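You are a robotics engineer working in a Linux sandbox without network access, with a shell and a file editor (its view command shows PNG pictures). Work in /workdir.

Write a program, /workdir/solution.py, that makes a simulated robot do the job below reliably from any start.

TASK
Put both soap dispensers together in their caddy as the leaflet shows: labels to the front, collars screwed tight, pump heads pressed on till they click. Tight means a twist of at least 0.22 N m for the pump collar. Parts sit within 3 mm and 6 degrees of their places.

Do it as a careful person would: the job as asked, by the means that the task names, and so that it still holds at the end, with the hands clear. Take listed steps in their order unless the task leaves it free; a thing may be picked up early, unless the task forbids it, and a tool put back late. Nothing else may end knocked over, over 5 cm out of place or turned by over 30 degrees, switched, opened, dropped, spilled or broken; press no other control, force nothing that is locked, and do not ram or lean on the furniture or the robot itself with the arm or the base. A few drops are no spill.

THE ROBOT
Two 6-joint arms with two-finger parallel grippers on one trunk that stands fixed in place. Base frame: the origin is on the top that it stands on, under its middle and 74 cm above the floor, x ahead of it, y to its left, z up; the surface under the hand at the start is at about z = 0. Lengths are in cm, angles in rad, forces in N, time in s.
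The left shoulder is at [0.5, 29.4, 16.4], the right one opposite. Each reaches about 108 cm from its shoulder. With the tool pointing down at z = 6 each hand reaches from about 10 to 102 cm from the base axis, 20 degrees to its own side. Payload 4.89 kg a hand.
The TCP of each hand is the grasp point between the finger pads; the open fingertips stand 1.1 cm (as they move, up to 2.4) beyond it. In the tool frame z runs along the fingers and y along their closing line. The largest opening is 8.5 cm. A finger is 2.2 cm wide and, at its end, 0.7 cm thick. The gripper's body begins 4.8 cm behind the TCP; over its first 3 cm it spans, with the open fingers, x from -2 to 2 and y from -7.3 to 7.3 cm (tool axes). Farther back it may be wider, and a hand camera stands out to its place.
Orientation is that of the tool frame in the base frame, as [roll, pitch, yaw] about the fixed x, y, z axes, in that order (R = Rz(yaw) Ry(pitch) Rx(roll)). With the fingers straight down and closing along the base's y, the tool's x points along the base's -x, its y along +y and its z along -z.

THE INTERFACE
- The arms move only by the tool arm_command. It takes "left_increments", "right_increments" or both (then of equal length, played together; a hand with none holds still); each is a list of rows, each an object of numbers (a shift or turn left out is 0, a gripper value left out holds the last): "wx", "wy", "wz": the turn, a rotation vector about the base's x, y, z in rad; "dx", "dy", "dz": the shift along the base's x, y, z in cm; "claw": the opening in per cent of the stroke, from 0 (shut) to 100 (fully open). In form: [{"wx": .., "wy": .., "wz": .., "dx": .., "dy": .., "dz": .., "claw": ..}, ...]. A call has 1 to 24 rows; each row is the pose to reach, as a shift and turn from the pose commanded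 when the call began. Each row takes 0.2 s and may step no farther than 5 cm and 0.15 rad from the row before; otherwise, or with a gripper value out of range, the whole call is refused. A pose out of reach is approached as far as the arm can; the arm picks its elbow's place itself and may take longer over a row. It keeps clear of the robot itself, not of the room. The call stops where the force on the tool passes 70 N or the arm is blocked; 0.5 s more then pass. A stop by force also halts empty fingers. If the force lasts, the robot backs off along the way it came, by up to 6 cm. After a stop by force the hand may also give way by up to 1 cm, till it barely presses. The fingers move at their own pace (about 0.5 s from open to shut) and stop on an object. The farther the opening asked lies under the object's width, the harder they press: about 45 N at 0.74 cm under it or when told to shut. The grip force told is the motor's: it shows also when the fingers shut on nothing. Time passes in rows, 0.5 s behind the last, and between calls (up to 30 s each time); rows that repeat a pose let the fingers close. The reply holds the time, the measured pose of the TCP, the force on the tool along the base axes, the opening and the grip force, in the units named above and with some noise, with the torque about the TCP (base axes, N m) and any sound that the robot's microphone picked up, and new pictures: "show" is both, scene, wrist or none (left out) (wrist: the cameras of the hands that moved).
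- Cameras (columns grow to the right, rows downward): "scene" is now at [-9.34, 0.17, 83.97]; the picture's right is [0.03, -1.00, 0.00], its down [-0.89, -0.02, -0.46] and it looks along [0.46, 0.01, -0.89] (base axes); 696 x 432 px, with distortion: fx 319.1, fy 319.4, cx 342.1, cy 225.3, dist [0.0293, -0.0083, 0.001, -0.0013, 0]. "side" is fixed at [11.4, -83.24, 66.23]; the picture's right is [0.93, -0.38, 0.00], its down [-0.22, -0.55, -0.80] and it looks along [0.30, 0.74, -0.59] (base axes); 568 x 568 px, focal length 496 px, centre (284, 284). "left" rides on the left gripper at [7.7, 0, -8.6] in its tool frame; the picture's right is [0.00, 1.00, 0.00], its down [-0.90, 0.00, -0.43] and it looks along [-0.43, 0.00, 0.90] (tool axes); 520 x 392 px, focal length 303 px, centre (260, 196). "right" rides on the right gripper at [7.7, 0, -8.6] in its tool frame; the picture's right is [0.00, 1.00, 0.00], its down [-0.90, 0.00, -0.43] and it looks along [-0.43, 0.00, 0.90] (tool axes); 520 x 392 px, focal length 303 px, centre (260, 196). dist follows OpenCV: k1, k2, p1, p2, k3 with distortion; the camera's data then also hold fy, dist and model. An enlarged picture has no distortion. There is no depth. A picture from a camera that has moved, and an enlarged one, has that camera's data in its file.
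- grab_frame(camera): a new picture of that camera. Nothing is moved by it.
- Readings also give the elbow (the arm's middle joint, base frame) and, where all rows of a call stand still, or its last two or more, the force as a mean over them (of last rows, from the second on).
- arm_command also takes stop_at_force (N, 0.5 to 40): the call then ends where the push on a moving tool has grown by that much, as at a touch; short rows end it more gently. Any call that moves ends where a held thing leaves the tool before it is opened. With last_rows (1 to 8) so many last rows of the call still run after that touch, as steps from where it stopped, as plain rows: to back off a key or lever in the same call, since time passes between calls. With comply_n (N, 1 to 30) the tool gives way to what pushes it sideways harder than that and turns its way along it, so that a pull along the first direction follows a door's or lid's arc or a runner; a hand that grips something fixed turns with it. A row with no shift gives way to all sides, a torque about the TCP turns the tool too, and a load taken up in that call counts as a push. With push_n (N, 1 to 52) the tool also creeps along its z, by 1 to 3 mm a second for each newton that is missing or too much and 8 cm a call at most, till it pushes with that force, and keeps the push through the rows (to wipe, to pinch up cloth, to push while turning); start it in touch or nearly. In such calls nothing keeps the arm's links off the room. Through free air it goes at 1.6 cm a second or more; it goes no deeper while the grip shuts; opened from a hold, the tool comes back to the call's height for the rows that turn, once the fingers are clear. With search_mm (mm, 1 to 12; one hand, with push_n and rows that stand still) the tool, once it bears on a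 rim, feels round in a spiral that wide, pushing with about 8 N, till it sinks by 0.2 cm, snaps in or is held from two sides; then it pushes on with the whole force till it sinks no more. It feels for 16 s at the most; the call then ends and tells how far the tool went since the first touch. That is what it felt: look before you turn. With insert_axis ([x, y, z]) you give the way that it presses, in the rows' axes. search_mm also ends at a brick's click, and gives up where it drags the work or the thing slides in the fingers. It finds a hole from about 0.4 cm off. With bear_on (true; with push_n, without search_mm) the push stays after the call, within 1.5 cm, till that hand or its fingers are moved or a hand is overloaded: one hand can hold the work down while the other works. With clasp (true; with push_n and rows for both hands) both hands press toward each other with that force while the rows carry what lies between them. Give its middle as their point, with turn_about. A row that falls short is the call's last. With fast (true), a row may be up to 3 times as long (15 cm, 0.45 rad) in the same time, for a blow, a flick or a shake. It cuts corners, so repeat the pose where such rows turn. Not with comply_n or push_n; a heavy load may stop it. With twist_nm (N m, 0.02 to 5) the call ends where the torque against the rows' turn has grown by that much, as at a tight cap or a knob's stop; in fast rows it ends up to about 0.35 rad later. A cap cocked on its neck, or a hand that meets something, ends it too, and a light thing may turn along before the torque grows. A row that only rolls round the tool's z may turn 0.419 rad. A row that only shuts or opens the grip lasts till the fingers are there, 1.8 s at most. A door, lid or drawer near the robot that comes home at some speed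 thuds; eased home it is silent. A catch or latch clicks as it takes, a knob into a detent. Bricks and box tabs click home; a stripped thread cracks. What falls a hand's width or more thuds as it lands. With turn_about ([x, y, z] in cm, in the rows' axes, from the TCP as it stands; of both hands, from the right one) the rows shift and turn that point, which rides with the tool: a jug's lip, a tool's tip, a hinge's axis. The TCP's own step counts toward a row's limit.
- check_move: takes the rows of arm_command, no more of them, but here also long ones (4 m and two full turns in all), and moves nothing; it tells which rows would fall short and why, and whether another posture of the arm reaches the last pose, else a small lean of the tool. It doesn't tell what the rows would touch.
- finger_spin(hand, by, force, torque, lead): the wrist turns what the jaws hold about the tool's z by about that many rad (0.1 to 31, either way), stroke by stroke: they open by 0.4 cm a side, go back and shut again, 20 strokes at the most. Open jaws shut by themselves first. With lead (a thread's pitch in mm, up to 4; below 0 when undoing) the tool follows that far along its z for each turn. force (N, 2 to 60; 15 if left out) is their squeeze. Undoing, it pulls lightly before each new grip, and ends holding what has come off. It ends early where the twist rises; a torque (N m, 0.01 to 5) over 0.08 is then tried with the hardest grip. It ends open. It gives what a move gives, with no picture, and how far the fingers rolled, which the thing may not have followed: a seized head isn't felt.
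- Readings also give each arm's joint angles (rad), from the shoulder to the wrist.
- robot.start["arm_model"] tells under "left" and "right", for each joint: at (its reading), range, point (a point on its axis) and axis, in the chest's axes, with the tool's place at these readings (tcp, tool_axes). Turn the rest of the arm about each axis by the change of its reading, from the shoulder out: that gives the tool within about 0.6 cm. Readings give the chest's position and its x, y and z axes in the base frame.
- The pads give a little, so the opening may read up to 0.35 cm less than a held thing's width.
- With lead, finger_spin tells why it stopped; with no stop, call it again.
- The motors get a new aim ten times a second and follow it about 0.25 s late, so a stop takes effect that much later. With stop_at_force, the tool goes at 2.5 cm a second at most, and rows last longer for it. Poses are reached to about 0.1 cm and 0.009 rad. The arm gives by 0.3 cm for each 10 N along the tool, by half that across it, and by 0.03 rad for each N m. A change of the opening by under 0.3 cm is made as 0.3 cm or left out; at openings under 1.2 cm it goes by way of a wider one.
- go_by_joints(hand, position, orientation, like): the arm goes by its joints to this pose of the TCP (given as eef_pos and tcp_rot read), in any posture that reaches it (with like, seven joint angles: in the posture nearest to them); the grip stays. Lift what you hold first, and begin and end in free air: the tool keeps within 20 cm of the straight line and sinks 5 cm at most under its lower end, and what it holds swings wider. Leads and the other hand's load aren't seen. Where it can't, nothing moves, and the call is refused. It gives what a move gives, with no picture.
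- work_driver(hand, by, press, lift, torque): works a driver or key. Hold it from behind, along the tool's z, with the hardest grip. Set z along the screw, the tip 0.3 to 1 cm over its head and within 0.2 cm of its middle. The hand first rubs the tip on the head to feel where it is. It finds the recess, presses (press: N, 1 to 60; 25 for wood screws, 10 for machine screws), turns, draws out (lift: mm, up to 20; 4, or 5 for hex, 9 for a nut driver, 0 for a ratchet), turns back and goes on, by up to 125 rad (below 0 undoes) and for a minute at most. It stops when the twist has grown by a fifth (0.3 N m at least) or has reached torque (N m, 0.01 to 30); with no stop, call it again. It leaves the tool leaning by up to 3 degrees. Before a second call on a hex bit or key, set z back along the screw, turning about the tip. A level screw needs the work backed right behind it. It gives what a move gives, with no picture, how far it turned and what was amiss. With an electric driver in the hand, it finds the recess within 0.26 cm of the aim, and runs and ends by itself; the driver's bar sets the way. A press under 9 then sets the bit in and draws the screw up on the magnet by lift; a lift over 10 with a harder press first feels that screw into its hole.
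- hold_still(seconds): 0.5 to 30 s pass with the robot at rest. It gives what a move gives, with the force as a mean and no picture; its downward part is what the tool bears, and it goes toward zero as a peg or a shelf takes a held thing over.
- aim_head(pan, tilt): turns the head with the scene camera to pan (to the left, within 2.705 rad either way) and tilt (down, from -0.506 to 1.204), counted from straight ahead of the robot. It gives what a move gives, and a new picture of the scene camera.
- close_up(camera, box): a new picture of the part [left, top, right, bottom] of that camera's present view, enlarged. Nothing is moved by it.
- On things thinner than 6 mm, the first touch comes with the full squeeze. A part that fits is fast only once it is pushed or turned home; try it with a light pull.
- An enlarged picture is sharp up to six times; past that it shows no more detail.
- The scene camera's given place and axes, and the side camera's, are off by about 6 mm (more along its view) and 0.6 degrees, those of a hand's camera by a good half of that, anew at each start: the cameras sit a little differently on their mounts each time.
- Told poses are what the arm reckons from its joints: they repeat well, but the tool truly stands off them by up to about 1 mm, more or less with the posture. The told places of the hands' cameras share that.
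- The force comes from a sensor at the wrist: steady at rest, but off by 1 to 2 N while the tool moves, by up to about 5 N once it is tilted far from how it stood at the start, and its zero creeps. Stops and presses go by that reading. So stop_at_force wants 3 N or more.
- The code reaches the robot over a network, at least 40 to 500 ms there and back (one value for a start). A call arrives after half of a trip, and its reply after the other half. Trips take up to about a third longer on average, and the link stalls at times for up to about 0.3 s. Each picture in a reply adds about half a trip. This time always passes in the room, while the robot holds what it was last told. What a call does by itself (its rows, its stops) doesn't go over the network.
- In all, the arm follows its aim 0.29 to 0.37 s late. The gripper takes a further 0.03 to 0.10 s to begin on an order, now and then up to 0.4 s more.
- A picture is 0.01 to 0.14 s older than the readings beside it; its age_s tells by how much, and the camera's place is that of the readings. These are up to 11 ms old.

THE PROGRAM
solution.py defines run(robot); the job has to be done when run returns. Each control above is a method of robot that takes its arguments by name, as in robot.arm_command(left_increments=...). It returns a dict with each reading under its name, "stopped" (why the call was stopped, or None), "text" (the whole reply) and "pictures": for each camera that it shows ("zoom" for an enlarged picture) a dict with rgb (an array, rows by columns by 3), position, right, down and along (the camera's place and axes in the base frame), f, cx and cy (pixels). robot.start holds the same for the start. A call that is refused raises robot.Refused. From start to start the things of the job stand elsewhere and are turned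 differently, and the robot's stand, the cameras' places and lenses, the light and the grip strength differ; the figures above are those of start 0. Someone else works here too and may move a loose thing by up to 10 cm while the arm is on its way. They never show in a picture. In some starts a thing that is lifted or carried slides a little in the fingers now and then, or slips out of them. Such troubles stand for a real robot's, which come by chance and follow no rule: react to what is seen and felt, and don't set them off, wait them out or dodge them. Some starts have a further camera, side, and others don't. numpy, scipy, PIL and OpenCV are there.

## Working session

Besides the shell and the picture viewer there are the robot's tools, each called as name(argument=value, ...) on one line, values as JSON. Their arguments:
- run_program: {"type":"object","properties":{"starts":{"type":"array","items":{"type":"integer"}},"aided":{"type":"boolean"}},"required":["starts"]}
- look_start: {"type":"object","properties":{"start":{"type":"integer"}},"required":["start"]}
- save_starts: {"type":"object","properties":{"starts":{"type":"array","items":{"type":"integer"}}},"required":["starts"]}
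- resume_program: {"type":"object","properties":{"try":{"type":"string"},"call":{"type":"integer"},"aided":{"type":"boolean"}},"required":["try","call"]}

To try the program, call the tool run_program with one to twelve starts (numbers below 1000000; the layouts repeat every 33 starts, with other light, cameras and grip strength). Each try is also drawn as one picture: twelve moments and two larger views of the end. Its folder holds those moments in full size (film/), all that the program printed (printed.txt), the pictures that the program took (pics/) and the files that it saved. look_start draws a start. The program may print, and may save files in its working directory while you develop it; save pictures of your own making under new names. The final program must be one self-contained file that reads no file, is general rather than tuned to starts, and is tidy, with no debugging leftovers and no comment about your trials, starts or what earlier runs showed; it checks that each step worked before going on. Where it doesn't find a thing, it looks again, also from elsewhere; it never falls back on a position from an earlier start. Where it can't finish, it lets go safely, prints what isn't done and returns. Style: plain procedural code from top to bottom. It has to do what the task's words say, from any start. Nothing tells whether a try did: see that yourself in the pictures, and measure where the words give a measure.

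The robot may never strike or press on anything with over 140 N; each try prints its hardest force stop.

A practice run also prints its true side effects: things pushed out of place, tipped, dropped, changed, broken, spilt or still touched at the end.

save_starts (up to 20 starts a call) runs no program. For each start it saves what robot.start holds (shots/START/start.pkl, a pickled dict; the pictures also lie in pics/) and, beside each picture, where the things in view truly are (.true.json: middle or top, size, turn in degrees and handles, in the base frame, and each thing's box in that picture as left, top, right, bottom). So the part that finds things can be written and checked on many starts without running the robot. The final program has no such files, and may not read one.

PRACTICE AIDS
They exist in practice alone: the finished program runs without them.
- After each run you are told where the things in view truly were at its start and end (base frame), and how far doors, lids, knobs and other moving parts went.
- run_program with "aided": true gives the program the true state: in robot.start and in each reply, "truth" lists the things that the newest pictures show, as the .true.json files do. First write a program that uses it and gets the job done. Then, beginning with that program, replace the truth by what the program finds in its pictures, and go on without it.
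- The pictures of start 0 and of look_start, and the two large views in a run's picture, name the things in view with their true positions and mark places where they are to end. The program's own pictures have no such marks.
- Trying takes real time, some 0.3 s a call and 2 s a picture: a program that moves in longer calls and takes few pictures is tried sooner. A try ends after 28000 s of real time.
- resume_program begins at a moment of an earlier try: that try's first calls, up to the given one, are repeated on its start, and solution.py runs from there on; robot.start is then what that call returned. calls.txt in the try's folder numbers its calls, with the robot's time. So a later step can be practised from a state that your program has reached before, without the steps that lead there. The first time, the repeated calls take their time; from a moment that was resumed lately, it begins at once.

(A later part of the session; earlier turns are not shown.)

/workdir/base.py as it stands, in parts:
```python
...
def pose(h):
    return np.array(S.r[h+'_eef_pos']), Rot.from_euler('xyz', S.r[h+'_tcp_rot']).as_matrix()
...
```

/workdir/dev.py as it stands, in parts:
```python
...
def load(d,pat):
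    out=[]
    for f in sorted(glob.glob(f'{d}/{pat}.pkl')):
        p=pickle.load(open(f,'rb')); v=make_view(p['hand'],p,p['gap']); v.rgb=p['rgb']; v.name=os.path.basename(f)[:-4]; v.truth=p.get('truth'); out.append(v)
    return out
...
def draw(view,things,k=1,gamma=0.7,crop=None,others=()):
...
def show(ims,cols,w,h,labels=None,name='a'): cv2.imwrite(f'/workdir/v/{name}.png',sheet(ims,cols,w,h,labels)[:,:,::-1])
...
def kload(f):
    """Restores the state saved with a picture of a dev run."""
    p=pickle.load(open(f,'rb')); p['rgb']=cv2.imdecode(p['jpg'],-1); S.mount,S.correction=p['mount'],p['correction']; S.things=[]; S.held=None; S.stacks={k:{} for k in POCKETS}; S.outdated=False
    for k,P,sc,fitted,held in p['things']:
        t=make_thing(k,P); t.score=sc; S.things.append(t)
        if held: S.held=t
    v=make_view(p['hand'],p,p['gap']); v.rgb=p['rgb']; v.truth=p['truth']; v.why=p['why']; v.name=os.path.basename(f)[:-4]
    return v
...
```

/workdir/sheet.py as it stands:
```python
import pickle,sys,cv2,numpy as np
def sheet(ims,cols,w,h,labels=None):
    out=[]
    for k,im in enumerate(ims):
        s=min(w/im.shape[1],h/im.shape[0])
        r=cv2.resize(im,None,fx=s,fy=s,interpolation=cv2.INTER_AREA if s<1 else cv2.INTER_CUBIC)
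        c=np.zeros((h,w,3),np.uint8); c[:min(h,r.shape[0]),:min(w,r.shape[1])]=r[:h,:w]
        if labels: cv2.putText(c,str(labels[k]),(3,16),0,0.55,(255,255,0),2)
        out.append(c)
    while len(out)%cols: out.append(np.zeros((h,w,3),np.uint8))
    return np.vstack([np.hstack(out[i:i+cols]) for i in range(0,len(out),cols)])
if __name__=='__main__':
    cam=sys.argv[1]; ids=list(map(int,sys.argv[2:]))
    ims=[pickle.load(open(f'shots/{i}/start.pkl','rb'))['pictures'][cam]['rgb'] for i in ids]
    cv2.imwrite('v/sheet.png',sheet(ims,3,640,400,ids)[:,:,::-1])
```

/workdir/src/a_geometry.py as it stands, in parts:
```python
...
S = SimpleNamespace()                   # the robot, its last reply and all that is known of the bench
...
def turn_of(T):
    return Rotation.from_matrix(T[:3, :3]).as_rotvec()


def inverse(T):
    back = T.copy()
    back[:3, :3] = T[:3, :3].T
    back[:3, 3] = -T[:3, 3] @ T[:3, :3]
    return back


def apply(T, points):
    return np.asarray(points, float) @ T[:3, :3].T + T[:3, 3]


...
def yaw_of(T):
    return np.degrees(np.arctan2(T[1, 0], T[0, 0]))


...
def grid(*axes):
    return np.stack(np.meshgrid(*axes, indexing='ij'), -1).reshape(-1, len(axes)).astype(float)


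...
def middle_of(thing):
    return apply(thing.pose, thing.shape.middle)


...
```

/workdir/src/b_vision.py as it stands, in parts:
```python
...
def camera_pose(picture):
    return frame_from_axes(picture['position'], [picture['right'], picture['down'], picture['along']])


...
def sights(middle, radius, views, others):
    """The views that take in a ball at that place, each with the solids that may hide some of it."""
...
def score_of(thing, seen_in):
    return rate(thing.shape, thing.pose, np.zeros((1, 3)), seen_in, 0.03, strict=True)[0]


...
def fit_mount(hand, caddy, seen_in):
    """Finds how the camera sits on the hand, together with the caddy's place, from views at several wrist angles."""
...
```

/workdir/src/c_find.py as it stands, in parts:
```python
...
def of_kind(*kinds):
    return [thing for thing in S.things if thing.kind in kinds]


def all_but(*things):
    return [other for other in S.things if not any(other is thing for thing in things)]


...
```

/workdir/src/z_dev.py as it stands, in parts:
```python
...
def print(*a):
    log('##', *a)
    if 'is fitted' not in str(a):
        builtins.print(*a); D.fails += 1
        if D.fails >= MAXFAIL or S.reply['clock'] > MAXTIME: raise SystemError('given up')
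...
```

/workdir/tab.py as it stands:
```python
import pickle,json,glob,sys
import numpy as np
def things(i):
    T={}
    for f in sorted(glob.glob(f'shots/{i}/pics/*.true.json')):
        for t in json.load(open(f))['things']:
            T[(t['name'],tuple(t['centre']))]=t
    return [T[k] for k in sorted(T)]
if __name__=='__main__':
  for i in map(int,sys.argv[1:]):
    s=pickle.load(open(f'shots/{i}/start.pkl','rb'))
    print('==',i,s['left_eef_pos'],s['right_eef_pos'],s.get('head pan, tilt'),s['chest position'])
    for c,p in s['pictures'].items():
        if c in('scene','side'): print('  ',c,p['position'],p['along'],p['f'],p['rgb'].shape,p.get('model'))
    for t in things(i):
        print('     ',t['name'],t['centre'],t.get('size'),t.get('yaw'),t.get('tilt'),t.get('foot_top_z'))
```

View /workdir/v/a.png

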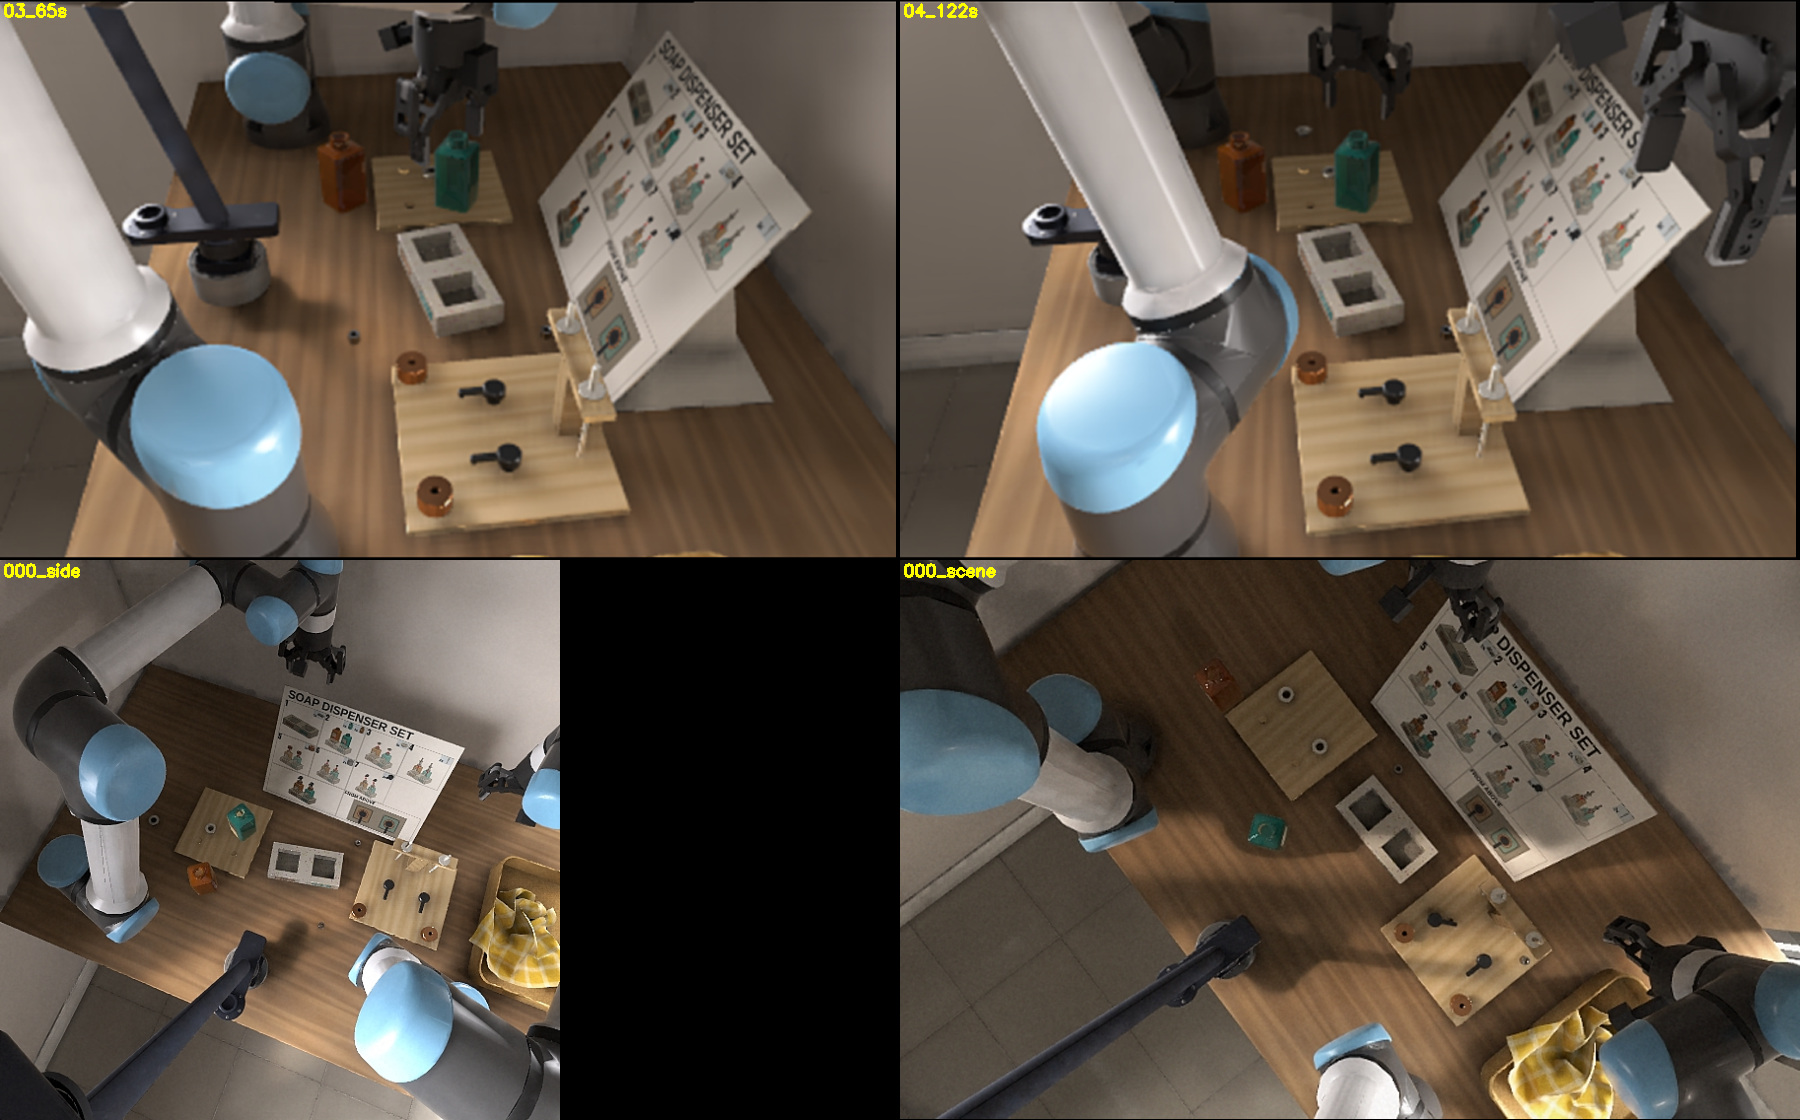

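```bash
cd /workdir && cat > /tmp/q7.py <<'E'
import sys; sys.path.insert(0,'/workdir')
from dev import *
from tab import things
for i in range(33):
    T={t['name']:t for t in things(i)}
    f=lambda n:(str(T[n]['centre'][:2])+' %.0f'%T[n].get('yaw',0)) if n in T else '-'
    print(i,'nap',f('napkin'),'bask',f('linen basket'),'pb',f('pump board'),'bb',f('bottle board'),'leaf',f('leaflet'))
# top-down rectified views
ims=[]
for i in (7,14,10,0,3,12):
    s=pickle.load(open(f'/workdir/shots/{i}/start.pkl','rb'))
    for cam in ('scene',):
        p=s['pictures'][cam]; xs,ys=np.arange(100,-30,-0.4),np.arange(100,-110,-0.4)
        P=grid(xs,ys,[0]); L=apply(inverse(camera_pose(p)),P)
        K=np.array([[p['f'],0,p['cx']],[0,p.get('fy',p['f']),p['cy']],[0,0,1]])
        uv=cv2.projectPoints(L,np.zeros(3),np.zeros(3),K,np.array(p.get('dist',[0]*5),float))[0].reshape(len(xs),len(ys),2).astype('f4')
        im=cv2.remap((255*(p['rgb']/255.)**0.6).astype('u1'),uv,None,cv2.INTER_LINEAR)
        for y in range(-100,101,10): im[::6,int((100-y)/0.4)-(y==-110)]=(0,255,0) if y%50 else (255,0,0)
        for x in range(-20,100,10): im[int((100-x)/0.4),::6]=(0,255,0) if x%50 else (255,0,0)
        ims.append(im)
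show(ims,3,630,390,[7,14,10,0,3,12])
E
OPENBLAS_NUM_THREADS=1 python /tmp/q7.py
```

```text
0 nap [37.2, -53.3] 0 bask [37.0, -55.5] -90 pb - bb - leaf [58.3, 0.0] -93
1 nap - bask - pb [36.0, -15.0] -90 bb [32.4, 32.3] -91 leaf [59.8, 8.0] -93
2 nap [37.3, -43.3] 0 bask [37.0, -45.5] -90 pb - bb - leaf [60.8, 7.7] -81
3 nap [37.2, -38.3] 0 bask - pb [34.8, -9.9] -91 bb - leaf [58.0, 13.6] -91
4 nap [37.2, -53.3] 0 bask - pb [36.0, -25.0] -90 bb - leaf [59.4, -1.1] -85
5 nap - bask - pb [36.0, -10.0] -90 bb [32.8, 40.6] -83 leaf [57.8, 14.2] -92
6 nap [37.2, -33.3] 0 bask - pb [33.9, -3.8] -89 bb - leaf [57.3, 20.7] -89
7 nap [37.2, -43.3] 0 bask - pb [36.0, -15.0] -90 bb - leaf [58.1, 10.6] -89
8 nap [37.3, -43.3] 0 bask [37.0, -45.5] -90 pb - bb - leaf [57.0, 10.0] -90
9 nap - bask - pb [36.0, -25.0] -90 bb [35.0, 24.0] -90 leaf [59.4, 0.5] -87
10 nap [32.3, -58.3] 0 bask - pb [31.0, -30.0] -90 bb - leaf [53.7, -7.4] -92
11 nap - bask - pb [35.0, -5.0] -89 bb [35.0, 44.0] -90 leaf [60.7, 20.1] -100
12 nap - bask - pb [36.0, -15.0] -90 bb [35.0, 34.0] -90 leaf [59.8, 10.1] -90
13 nap - bask - pb [36.0, -10.0] -90 bb [32.6, 39.9] -88 leaf [58.6, 12.5] -91
14 nap [37.3, -53.3] 0 bask - pb [34.6, -25.0] -89 bb - leaf [57.5, -1.3] -90
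15 nap - bask - pb [35.7, -19.8] -89 bb [35.5, 27.4] -88 leaf [58.5, 5.5] -93
16 nap - bask - pb [36.0, -15.0] -90 bb [33.6, 34.7] -92 leaf [60.9, 8.6] -83
17 nap [37.3, -43.3] 0 bask [37.0, -45.5] -90 pb - bb - leaf [60.3, 7.7] -84
18 nap - bask - pb [36.0, -25.0] -90 bb [35.0, 24.0] -90 leaf [58.9, -0.4] -87
19 nap [37.2, -53.3] 0 bask [37.0, -55.5] -90 pb - bb - leaf [59.2, -0.2] -93
20 nap - bask - pb [34.8, -10.0] -92 bb [35.0, 38.8] -88 leaf [58.5, 14.4] -93
21 nap - bask - pb [36.0, -15.0] -90 bb [35.0, 34.0] -90 leaf [59.4, 10.0] -95
22 nap - bask - pb [36.0, -15.0] -90 bb [35.0, 34.0] -90 leaf [60.2, 9.6] -89
23 nap - bask - pb [35.5, -14.1] -92 bb [34.1, 33.8] -91 leaf [58.7, 8.3] -89
24 nap - bask - pb [33.8, -24.1] -86 bb [32.9, 25.2] -80 leaf [60.8, 0.2] -88
25 nap [37.2, -48.3] 0 bask - pb - bb [34.6, 29.3] -86 leaf [57.0, 5.0] -90
26 nap [37.3, -43.3] 0 bask [37.0, -45.5] -90 pb - bb - leaf [57.0, 10.0] -90
27 nap - bask - pb [36.0, -5.0] -90 bb [35.0, 44.0] -90 leaf [58.7, 19.3] -86
28 nap [32.3, -58.3] 0 bask [32.0, -60.5] -90 pb - bb - leaf [52.0, -5.0] -90
29 nap [37.3, -53.3] 0 bask [37.0, -55.5] -90 pb - bb - leaf [59.0, -2.3] -90
30 nap - bask - pb [36.0, -20.0] -90 bb [35.5, 28.8] -90 leaf [58.7, 5.1] -88
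31 nap - bask - pb [34.7, -19.9] -97 bb [35.0, 29.0] -90 leaf [58.4, 5.1] -89
32 nap - bask - pb [36.0, -10.0] -90 bb [33.9, 41.1] -82 leaf [60.8, 14.1] -101
```

View /workdir/v/a.png

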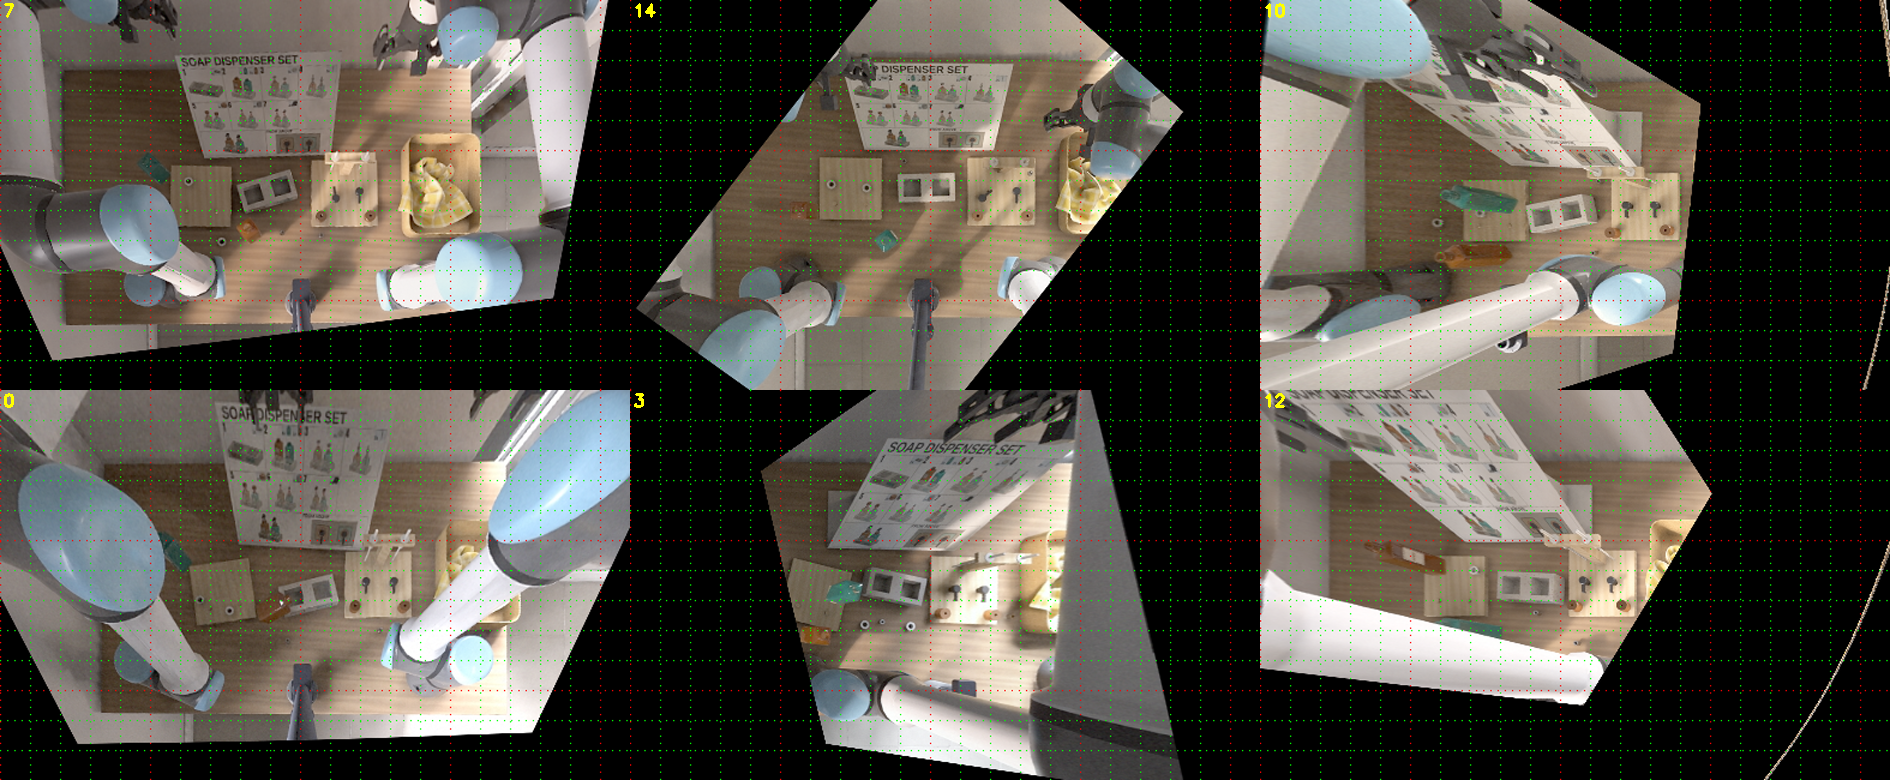

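```bash
cd /workdir && grep -h "corr" runs/017_start*/log.txt; cat > /tmp/q8.py <<'E'
import sys; sys.path.insert(0,'/workdir')
from dev import *
V=[kload(f'/workdir/runs/017_start12/k/{n:04d}.pkl') for n in (17,18,9,11,13,15) if os.path.exists(f'/workdir/runs/017_start12/k/{n:04d}.pkl')]
c=of_kind('caddy')[0]; print(c.pose[:3,3],yaw_of(c.pose),S.correction['left'])
others=all_but(c,*of_kind('unknown'))
seen=sights(middle_of(c),11,V,others)
print(fit_mount('left',c,seen),c.pose[:3,3],S.correction['left'][:3,3],np.degrees(turn_of(S.correction['left'])),[round(score_of(c,[s]),2) for s in seen])
ims=[draw(v,[c]) for v in V]
show(ims,3,520,392)
E
OPENBLAS_NUM_THREADS=1 python /tmp/q8.py; sed -n '/===== install insert/,$p' runs/017_start10/log.txt | cut -c1-210 | grep -v " close_up " | head -64
```

```text
    cpu 30 corr {'left': array([-0.21,  0.1 , -0.24, -0.17, -0.08, -0.12]), 'right': array([-0.19,  0.23, -0.07, -0.02, -0.  , -0.19])}
    cpu 42 corr {'left': array([ 0.36, -0.53, -0.72, -0.31, -0.3 , -0.21]), 'right': array([-0.08,  0.33,  0.13,  0.17, -0.08,  0.22])}
    cpu 32 corr {'left': array([-0.05,  0.36, -0.05,  0.18, -0.17, -0.06]), 'right': array([ 0.06, -0.08,  0.63,  0.11, -0.26, -0.06])}
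    cpu 30 corr {'left': array([-0.03,  0.18, -0.54, -0.25,  0.06, -0.3 ]), 'right': array([-0.11,  0.1 , -0.46,  0.12,  0.01,  0.34])}
[33.486  7.969 -0.   ] 177.55653921978495 [[1. 0. 0. 0.]
 [0. 1. 0. 0.]
 [0. 0. 1. 0.]
 [0. 0. 0. 1.]]
0.3286444663864019 [33.209  7.98   0.   ] [ 0.361 -0.53  -0.723] [-0.313 -0.303 -0.206] [np.float64(0.33), np.float64(0.58), np.float64(0.56), np.float64(0.58), np.float64(0.34)]
===== install insert green bottle call 131 cpu 46 real 486
    plan 92 right cost-0.4 gap2.2 directTrue p[ 38.46 -34.44  14.41] z[-0.  0. -1.] y[-0.26  0.96  0.  ]
132 307s L park<travel<grasp<fetch n16  p[42.03 48.04 41.99] tilt0 yaw-0 gap8.53 g0 F[ 0.   0.1 -0.5]  hardest press of base, trunk or arm so far: 99 N | stops so far: 1
133 309s R travel<grasp<fetch<install n8  p[ 38.43 -34.42  20.38] tilt0 yaw15 gap2.11 g0 F[-0.2 -0.1  0.8]  hardest press of base, trunk or arm so far: 99 N | stops so far: 1
    recognise insert 0.48 at[ 38.5  -34.46   1.4 ] tilt0.0 yaw177 err[0.   0.04 0.  ] truetilt0 dyaw-3
    plan 88 right cost-1.4 gap2.2 directTrue p[ 38.5  -34.46  14.41] z[-0.  0. -1.] y[-0.22  0.98  0.  ]
135 312s R grasp<fetch<install n1  p[ 38.52 -34.46  20.39] tilt0 yaw13 gap2.11 g0 F[-0.4  0.2  0.4]  hardest press of base, trunk or arm so far: 99 N | stops so far: 1
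136 315s R feel<grasp<fetch<install n13 {'stop_at_force': 8} p[ 38.52 -34.45  14.48] tilt0 yaw13 gap2.11 g0 F[-0.1 -0.4  0.6]  hardest press of base, trunk or arm so far: 99 N | stops so far: 1
137 316s R set_gap<take_hold<grasp<fetch n1  p[ 38.52 -34.45  14.49] tilt0 yaw13 gap0.76 g42 F[ 0.  -0.3  0.6]  hardest press of base, trunk or arm so far: 99 N | stops so far: 1
138 319s R glide<rise<fetch<install n6  p[ 38.45 -34.48  27.44] tilt0 yaw13 gap0.76 g42 F[0.3 0.1 0. ]  hardest press of base, trunk or arm so far: 99 N | stops so far: 1
139 322s R travel<reach_one<put_on<install n10  p[31.14 -9.86 32.43] tilt0 yaw56 gap0.76 g42 F[ 0.3 -0.1  1. ]  hardest press of base, trunk or arm so far: 99 N | stops so far: 1
    grip [ 0.07 -0.07 13.09] axis [-0.01  0.   -1.  ] insert 0.23 at[31.16 -9.88 19.34] tilt0.1 yaw-139 err[ 0.05 -0.07  0.04] truetilt0 dyaw-3
    seat True [0.49, 0.14] caddy 0.61 at[28.39 -4.42 -0.  ] tilt0.0 yaw-169 err[-0.11 -0.02 -0.  ] truetilt0 dyaw0 seal 0.20 at[29.37 -8.85 11.5 ] tilt0.0 yaw-169 err[-0.03 -0.05 -0.  ] truetilt0 dyaw22
143 325s R glide<put_on<install n2  p[29.37 -8.88 28.03] tilt0 yaw56 gap0.76 g42 F[ 0.5 -0.3  0.7]  hardest press of base, trunk or arm so far: 99 N | stops so far: 1
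144 326s R glide<put_on<install n1  p[29.28 -8.85 26.12] tilt0 yaw57 gap0.76 g42 F[0.1 0.1 0.9]  hardest press of base, trunk or arm so far: 99 N | stops so far: 1
145 332s R feel<put_on<install n20 {'stop_at_force': 5} p[29.43 -8.8  20.52] tilt1 yaw56 gap0.76 g42 F[-0.2  0.   0.8]  hardest press of base, trunk or arm so far: 99 N | stops so far: 1
146 336s R feel<put_on<install n18 {'stop_at_force': 5} p[29.35 -8.86 15.37] tilt0 yaw57 gap0.76 g42 F[-0.2  0.3  1.5] STOP stopped in row 18 (right hand): touch hardest press of base, trunk or arm so far: 99 N
147 338s R set_gap<let_go<install n1  p[29.35 -8.86 15.37] tilt0 yaw57 gap1.92 g0 F[-0.2  0.   0.9]  hardest press of base, trunk or arm so far: 99 N | stops so far: 1
148 339s R glide<rise<install n3  p[29.34 -8.87 21.4 ] tilt0 yaw57 gap1.92 g0 F[0.4 0.6 0.3]  hardest press of base, trunk or arm so far: 99 N | stops so far: 1
    home False [-0.04 -0.02  0.  ] insert 0.08 at[29.33 -8.87  2.3 ] tilt0.0 yaw-168 err[-0.07  0.02  0.  ] truetilt0 dyaw-32
## 339 s: the insert does not sit as it should
150 342s R set_gap<let_go<back_off n1  p[29.34 -8.87 21.37] tilt0 yaw57 gap3.12 g0 F[0.1 0.6 0.6]  hardest press of base, trunk or arm so far: 99 N | stops so far: 1
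    plan 90 right cost-0.1 gap2.2 directTrue p[29.33 -8.88 15.31] z[ 0.  0. -1.] y[-0.83  0.55  0.  ]
151 343s R travel<grasp<fetch<install n2  p[29.34 -8.85 21.28] tilt0 yaw57 gap2.20 g0 F[0.3 0.1 0.4]  hardest press of base, trunk or arm so far: 99 N | stops so far: 1
    recognise insert 0.05 at[29.3  -8.78  2.61] tilt1.0 yaw-168 err[-0.12  0.01  0.31] truetilt0 dyaw-32
## 343 s: the insert is not where it was seen
153 346s R set_gap<let_go<back_off n1  p[29.33 -8.84 21.28] tilt0 yaw57 gap3.40 g0 F[0.  0.1 0.2]  hardest press of base, trunk or arm so far: 99 N | stops so far: 1
    plan 88 right cost-1.0 gap2.2 directTrue p[ 38.48 -25.39  14.41] z[-0.  0. -1.] y[-0.5   0.87  0.  ]
154 348s R travel<grasp<fetch<install n7  p[ 38.45 -25.46  20.45] tilt0 yaw30 gap2.20 g0 F[ 0.  -0.1  1.4]  hardest press of base, trunk or arm so far: 99 N | stops so far: 1
    recognise insert 0.45 at[ 38.48 -25.46   1.4 ] tilt0.0 yaw-177 err[-0.02  0.04 -0.  ] truetilt0 dyaw3
    plan 92 right cost-1.3 gap2.2 directTrue p[ 38.48 -25.46  14.41] z[-0.  0. -1.] y[-0.55  0.84  0.  ]
156 350s R grasp<fetch<install n1  p[ 38.52 -25.46  20.46] tilt0 yaw33 gap2.20 g0 F[0.5 0.3 1. ]  hardest press of base, trunk or arm so far: 99 N | stops so far: 1
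157 354s R feel<grasp<fetch<install n13 {'stop_at_force': 8} p[ 38.48 -25.42  14.33] tilt0 yaw33 gap2.20 g0 F[0.1 0.5 0.9]  hardest press of base, trunk or arm so far: 99 N | stops so far: 1
158 355s R set_gap<take_hold<grasp<fetch n1  p[ 38.48 -25.41  14.34] tilt0 yaw33 gap0.76 g42 F[-0.2  0.2  0.9]  hardest press of base, trunk or arm so far: 99 N | stops so far: 1
159 358s R glide<rise<fetch<install n6  p[ 38.42 -25.44  27.32] tilt0 yaw33 gap0.76 g42 F[-0.2 -0.3  0.4]  hardest press of base, trunk or arm so far: 99 N | stops so far: 1
160 360s R travel<reach_one<put_on<install n8  p[30.99 -9.89 32.26] tilt0 yaw56 gap0.76 g41 F[ 0.  -0.3  1. ]  hardest press of base, trunk or arm so far: 99 N | stops so far: 1
    grip [ 0.01 -0.11 12.94] axis [-0.    0.01 -1.  ] insert 0.15 at[31.1  -9.88 19.32] tilt0.4 yaw-154 err[0.05 0.01 0.02] truetilt0 dyaw3
    seat False [0.52, 0.06] caddy 0.61 at[28.38 -4.42 -0.  ] tilt0.0 yaw-169 err[-0.12 -0.02 -0.  ] truetilt0 dyaw0 seal 0.20 at[29.36 -8.85 11.5 ] tilt0.0 yaw-169 err[-0.04  0.05 -0.  ] truetilt0 dyaw22
164 366s R park<travel<seek_caddy<put_on n12  p[ 42.04 -48.07  42.01] tilt0 yaw0 gap0.76 g42 F[0.8 0.7 0.7]  hardest press of base, trunk or arm so far: 99 N | stops so far: 1
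165 370s L travel<seek_caddy<put_on<install n18  p[ 31.49 -11.25  34.97] tilt28 yaw6 gap8.53 g0 F[ 1.6  0.9 -0.6]  hardest press of base, trunk or arm so far: 99 N | stops so far: 1
166 L grab_frame look<seek_caddy<put_on<install
167 373s L travel<seek_caddy<put_on<install n5  p[31.5   2.38 34.95] tilt28 yaw-6 gap8.53 g0 F[ 1.3  0.3 -1.1]  hardest press of base, trunk or arm so far: 99 N | stops so far: 1
168 L grab_frame look<seek_caddy<put_on<install
169 378s L park<travel<reach_one<put_on n14  p[42.   48.01 42.07] tilt0 yaw0 gap8.53 g0 F[ 0.1 -0.1 -0.3]  hardest press of base, trunk or arm so far: 99 N | stops so far: 1
170 381s R travel<reach_one<put_on<install n12  p[31.49 -9.51 32.22] tilt0 yaw71 gap0.76 g42 F[ 0.3 -0.7  0.5]  hardest press of base, trunk or arm so far: 99 N | stops so far: 1
    grip [ 0.01 -0.11 12.94] axis [-0.    0.01 -1.  ] insert 0.17 at[31.55 -9.54 19.28] tilt0.2 yaw-139 err[ 0.03 -0.03 -0.02] truetilt0 dyaw3
    seat False [0.48, 0.04] caddy 0.61 at[28.39 -4.45 -0.  ] tilt0.0 yaw-169 err[-0.11 -0.05 -0.  ] truetilt0 dyaw0 seal 0.20 at[29.37 -8.88 11.5 ] tilt0.0 yaw-169 err[-0.03  0.02 -0.  ] truetilt0 dyaw22
174 387s R park<travel<seek_caddy<put_on n12  p[ 41.89 -48.03  42.03] tilt0 yaw0 gap0.76 g41 F[0.6 0.3 0.6]  hardest press of base, trunk or arm so far: 99 N | stops so far: 1
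175 392s L travel<seek_caddy<put_on<install n18  p[ 31.54 -11.25  34.87] tilt28 yaw5 gap8.53 g0 F[0.3 0.7 0.4]  hardest press of base, trunk or arm so far: 99 N | stops so far: 1
176 L grab_frame look<seek_caddy<put_on<install
177 394s L travel<seek_caddy<put_on<install n5  p[31.52  2.3  34.96] tilt27 yaw-5 gap8.53 g0 F[ 1.   0.7 -0.2]  hardest press of base, trunk or arm so far: 99 N | stops so far: 1
178 L grab_frame look<seek_caddy<put_on<install
179 399s L park<travel<reach_one<put_on n14  p[42.03 48.04 42.03] tilt0 yaw0 gap8.53 g0 F[0.4 0.5 0.5]  hardest press of base, trunk or arm so far: 99 N | stops so far: 1
180 402s R travel<reach_one<put_on<install n12  p[31.39 -9.47 32.22] tilt1 yaw71 gap0.76 g42 F[ 0.2 -0.3  0.5]  hardest press of base, trunk or arm so far: 99 N | stops so far: 1
    grip [-0.15 -0.1  13.41] axis [-0.02  0.01 -1.  ] insert 0.21 at[31.43 -9.25 18.81] tilt1.0 yaw-139 err[ 0.08  0.24 -0.49] truetilt1 dyaw3
    seat False [0.46, 0.04] caddy 0.61 at[28.39 -4.41 -0.  ] tilt0.0 yaw-169 err[-0.11 -0.01 -0.  ] truetilt0 dyaw0 seal 0.20 at[29.37 -8.84 11.5 ] tilt0.0 yaw-169 err[-0.03  0.06 -0.  ] truetilt0 dyaw22
184 408s R park<travel<seek_caddy<put_on n13  p[ 41.97 -48.01  42.03] tilt0 yaw0 gap0.76 g42 F[-0.5  0.   0. ]  hardest press of base, trunk or arm so far: 99 N | stops so far: 1
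185 413s L travel<seek_caddy<put_on<install n18  p[ 31.55 -11.21  34.99] tilt28 yaw6 gap8.53 g0 F[-0.6  0.6  0.3]  hardest press of base, trunk or arm so far: 99 N | stops so far: 1
186 L grab_frame look<seek_caddy<put_on<install
187 415s L travel<seek_caddy<put_on<install n5  p[31.49  2.37 34.91] tilt28 yaw-5 gap8.53 g0 F[ 0.4 -1.1 -1.5]  hardest press of base, trunk or arm so far: 99 N | stops so far: 1
188 L grab_frame look<seek_caddy<put_on<install
## 415 s: the insert does not go onto its seat
189 420s L park<travel<reach_one<put_on n14  p[41.99 48.04 42.09] tilt0 yaw-0 gap8.53 g0 F[-0.3  0.4 -0.6]  hardest press of base, trunk or arm so far: 99 N | stops so far: 1
190 424s R travel<reach_one<put_on<install n12  p[31.32 -9.93 32.71] tilt1 yaw71 gap0.76 g42 F[ 0.2 -0.4  0.2]  hardest press of base, trunk or arm so far: 99 N | stops so far: 1
```

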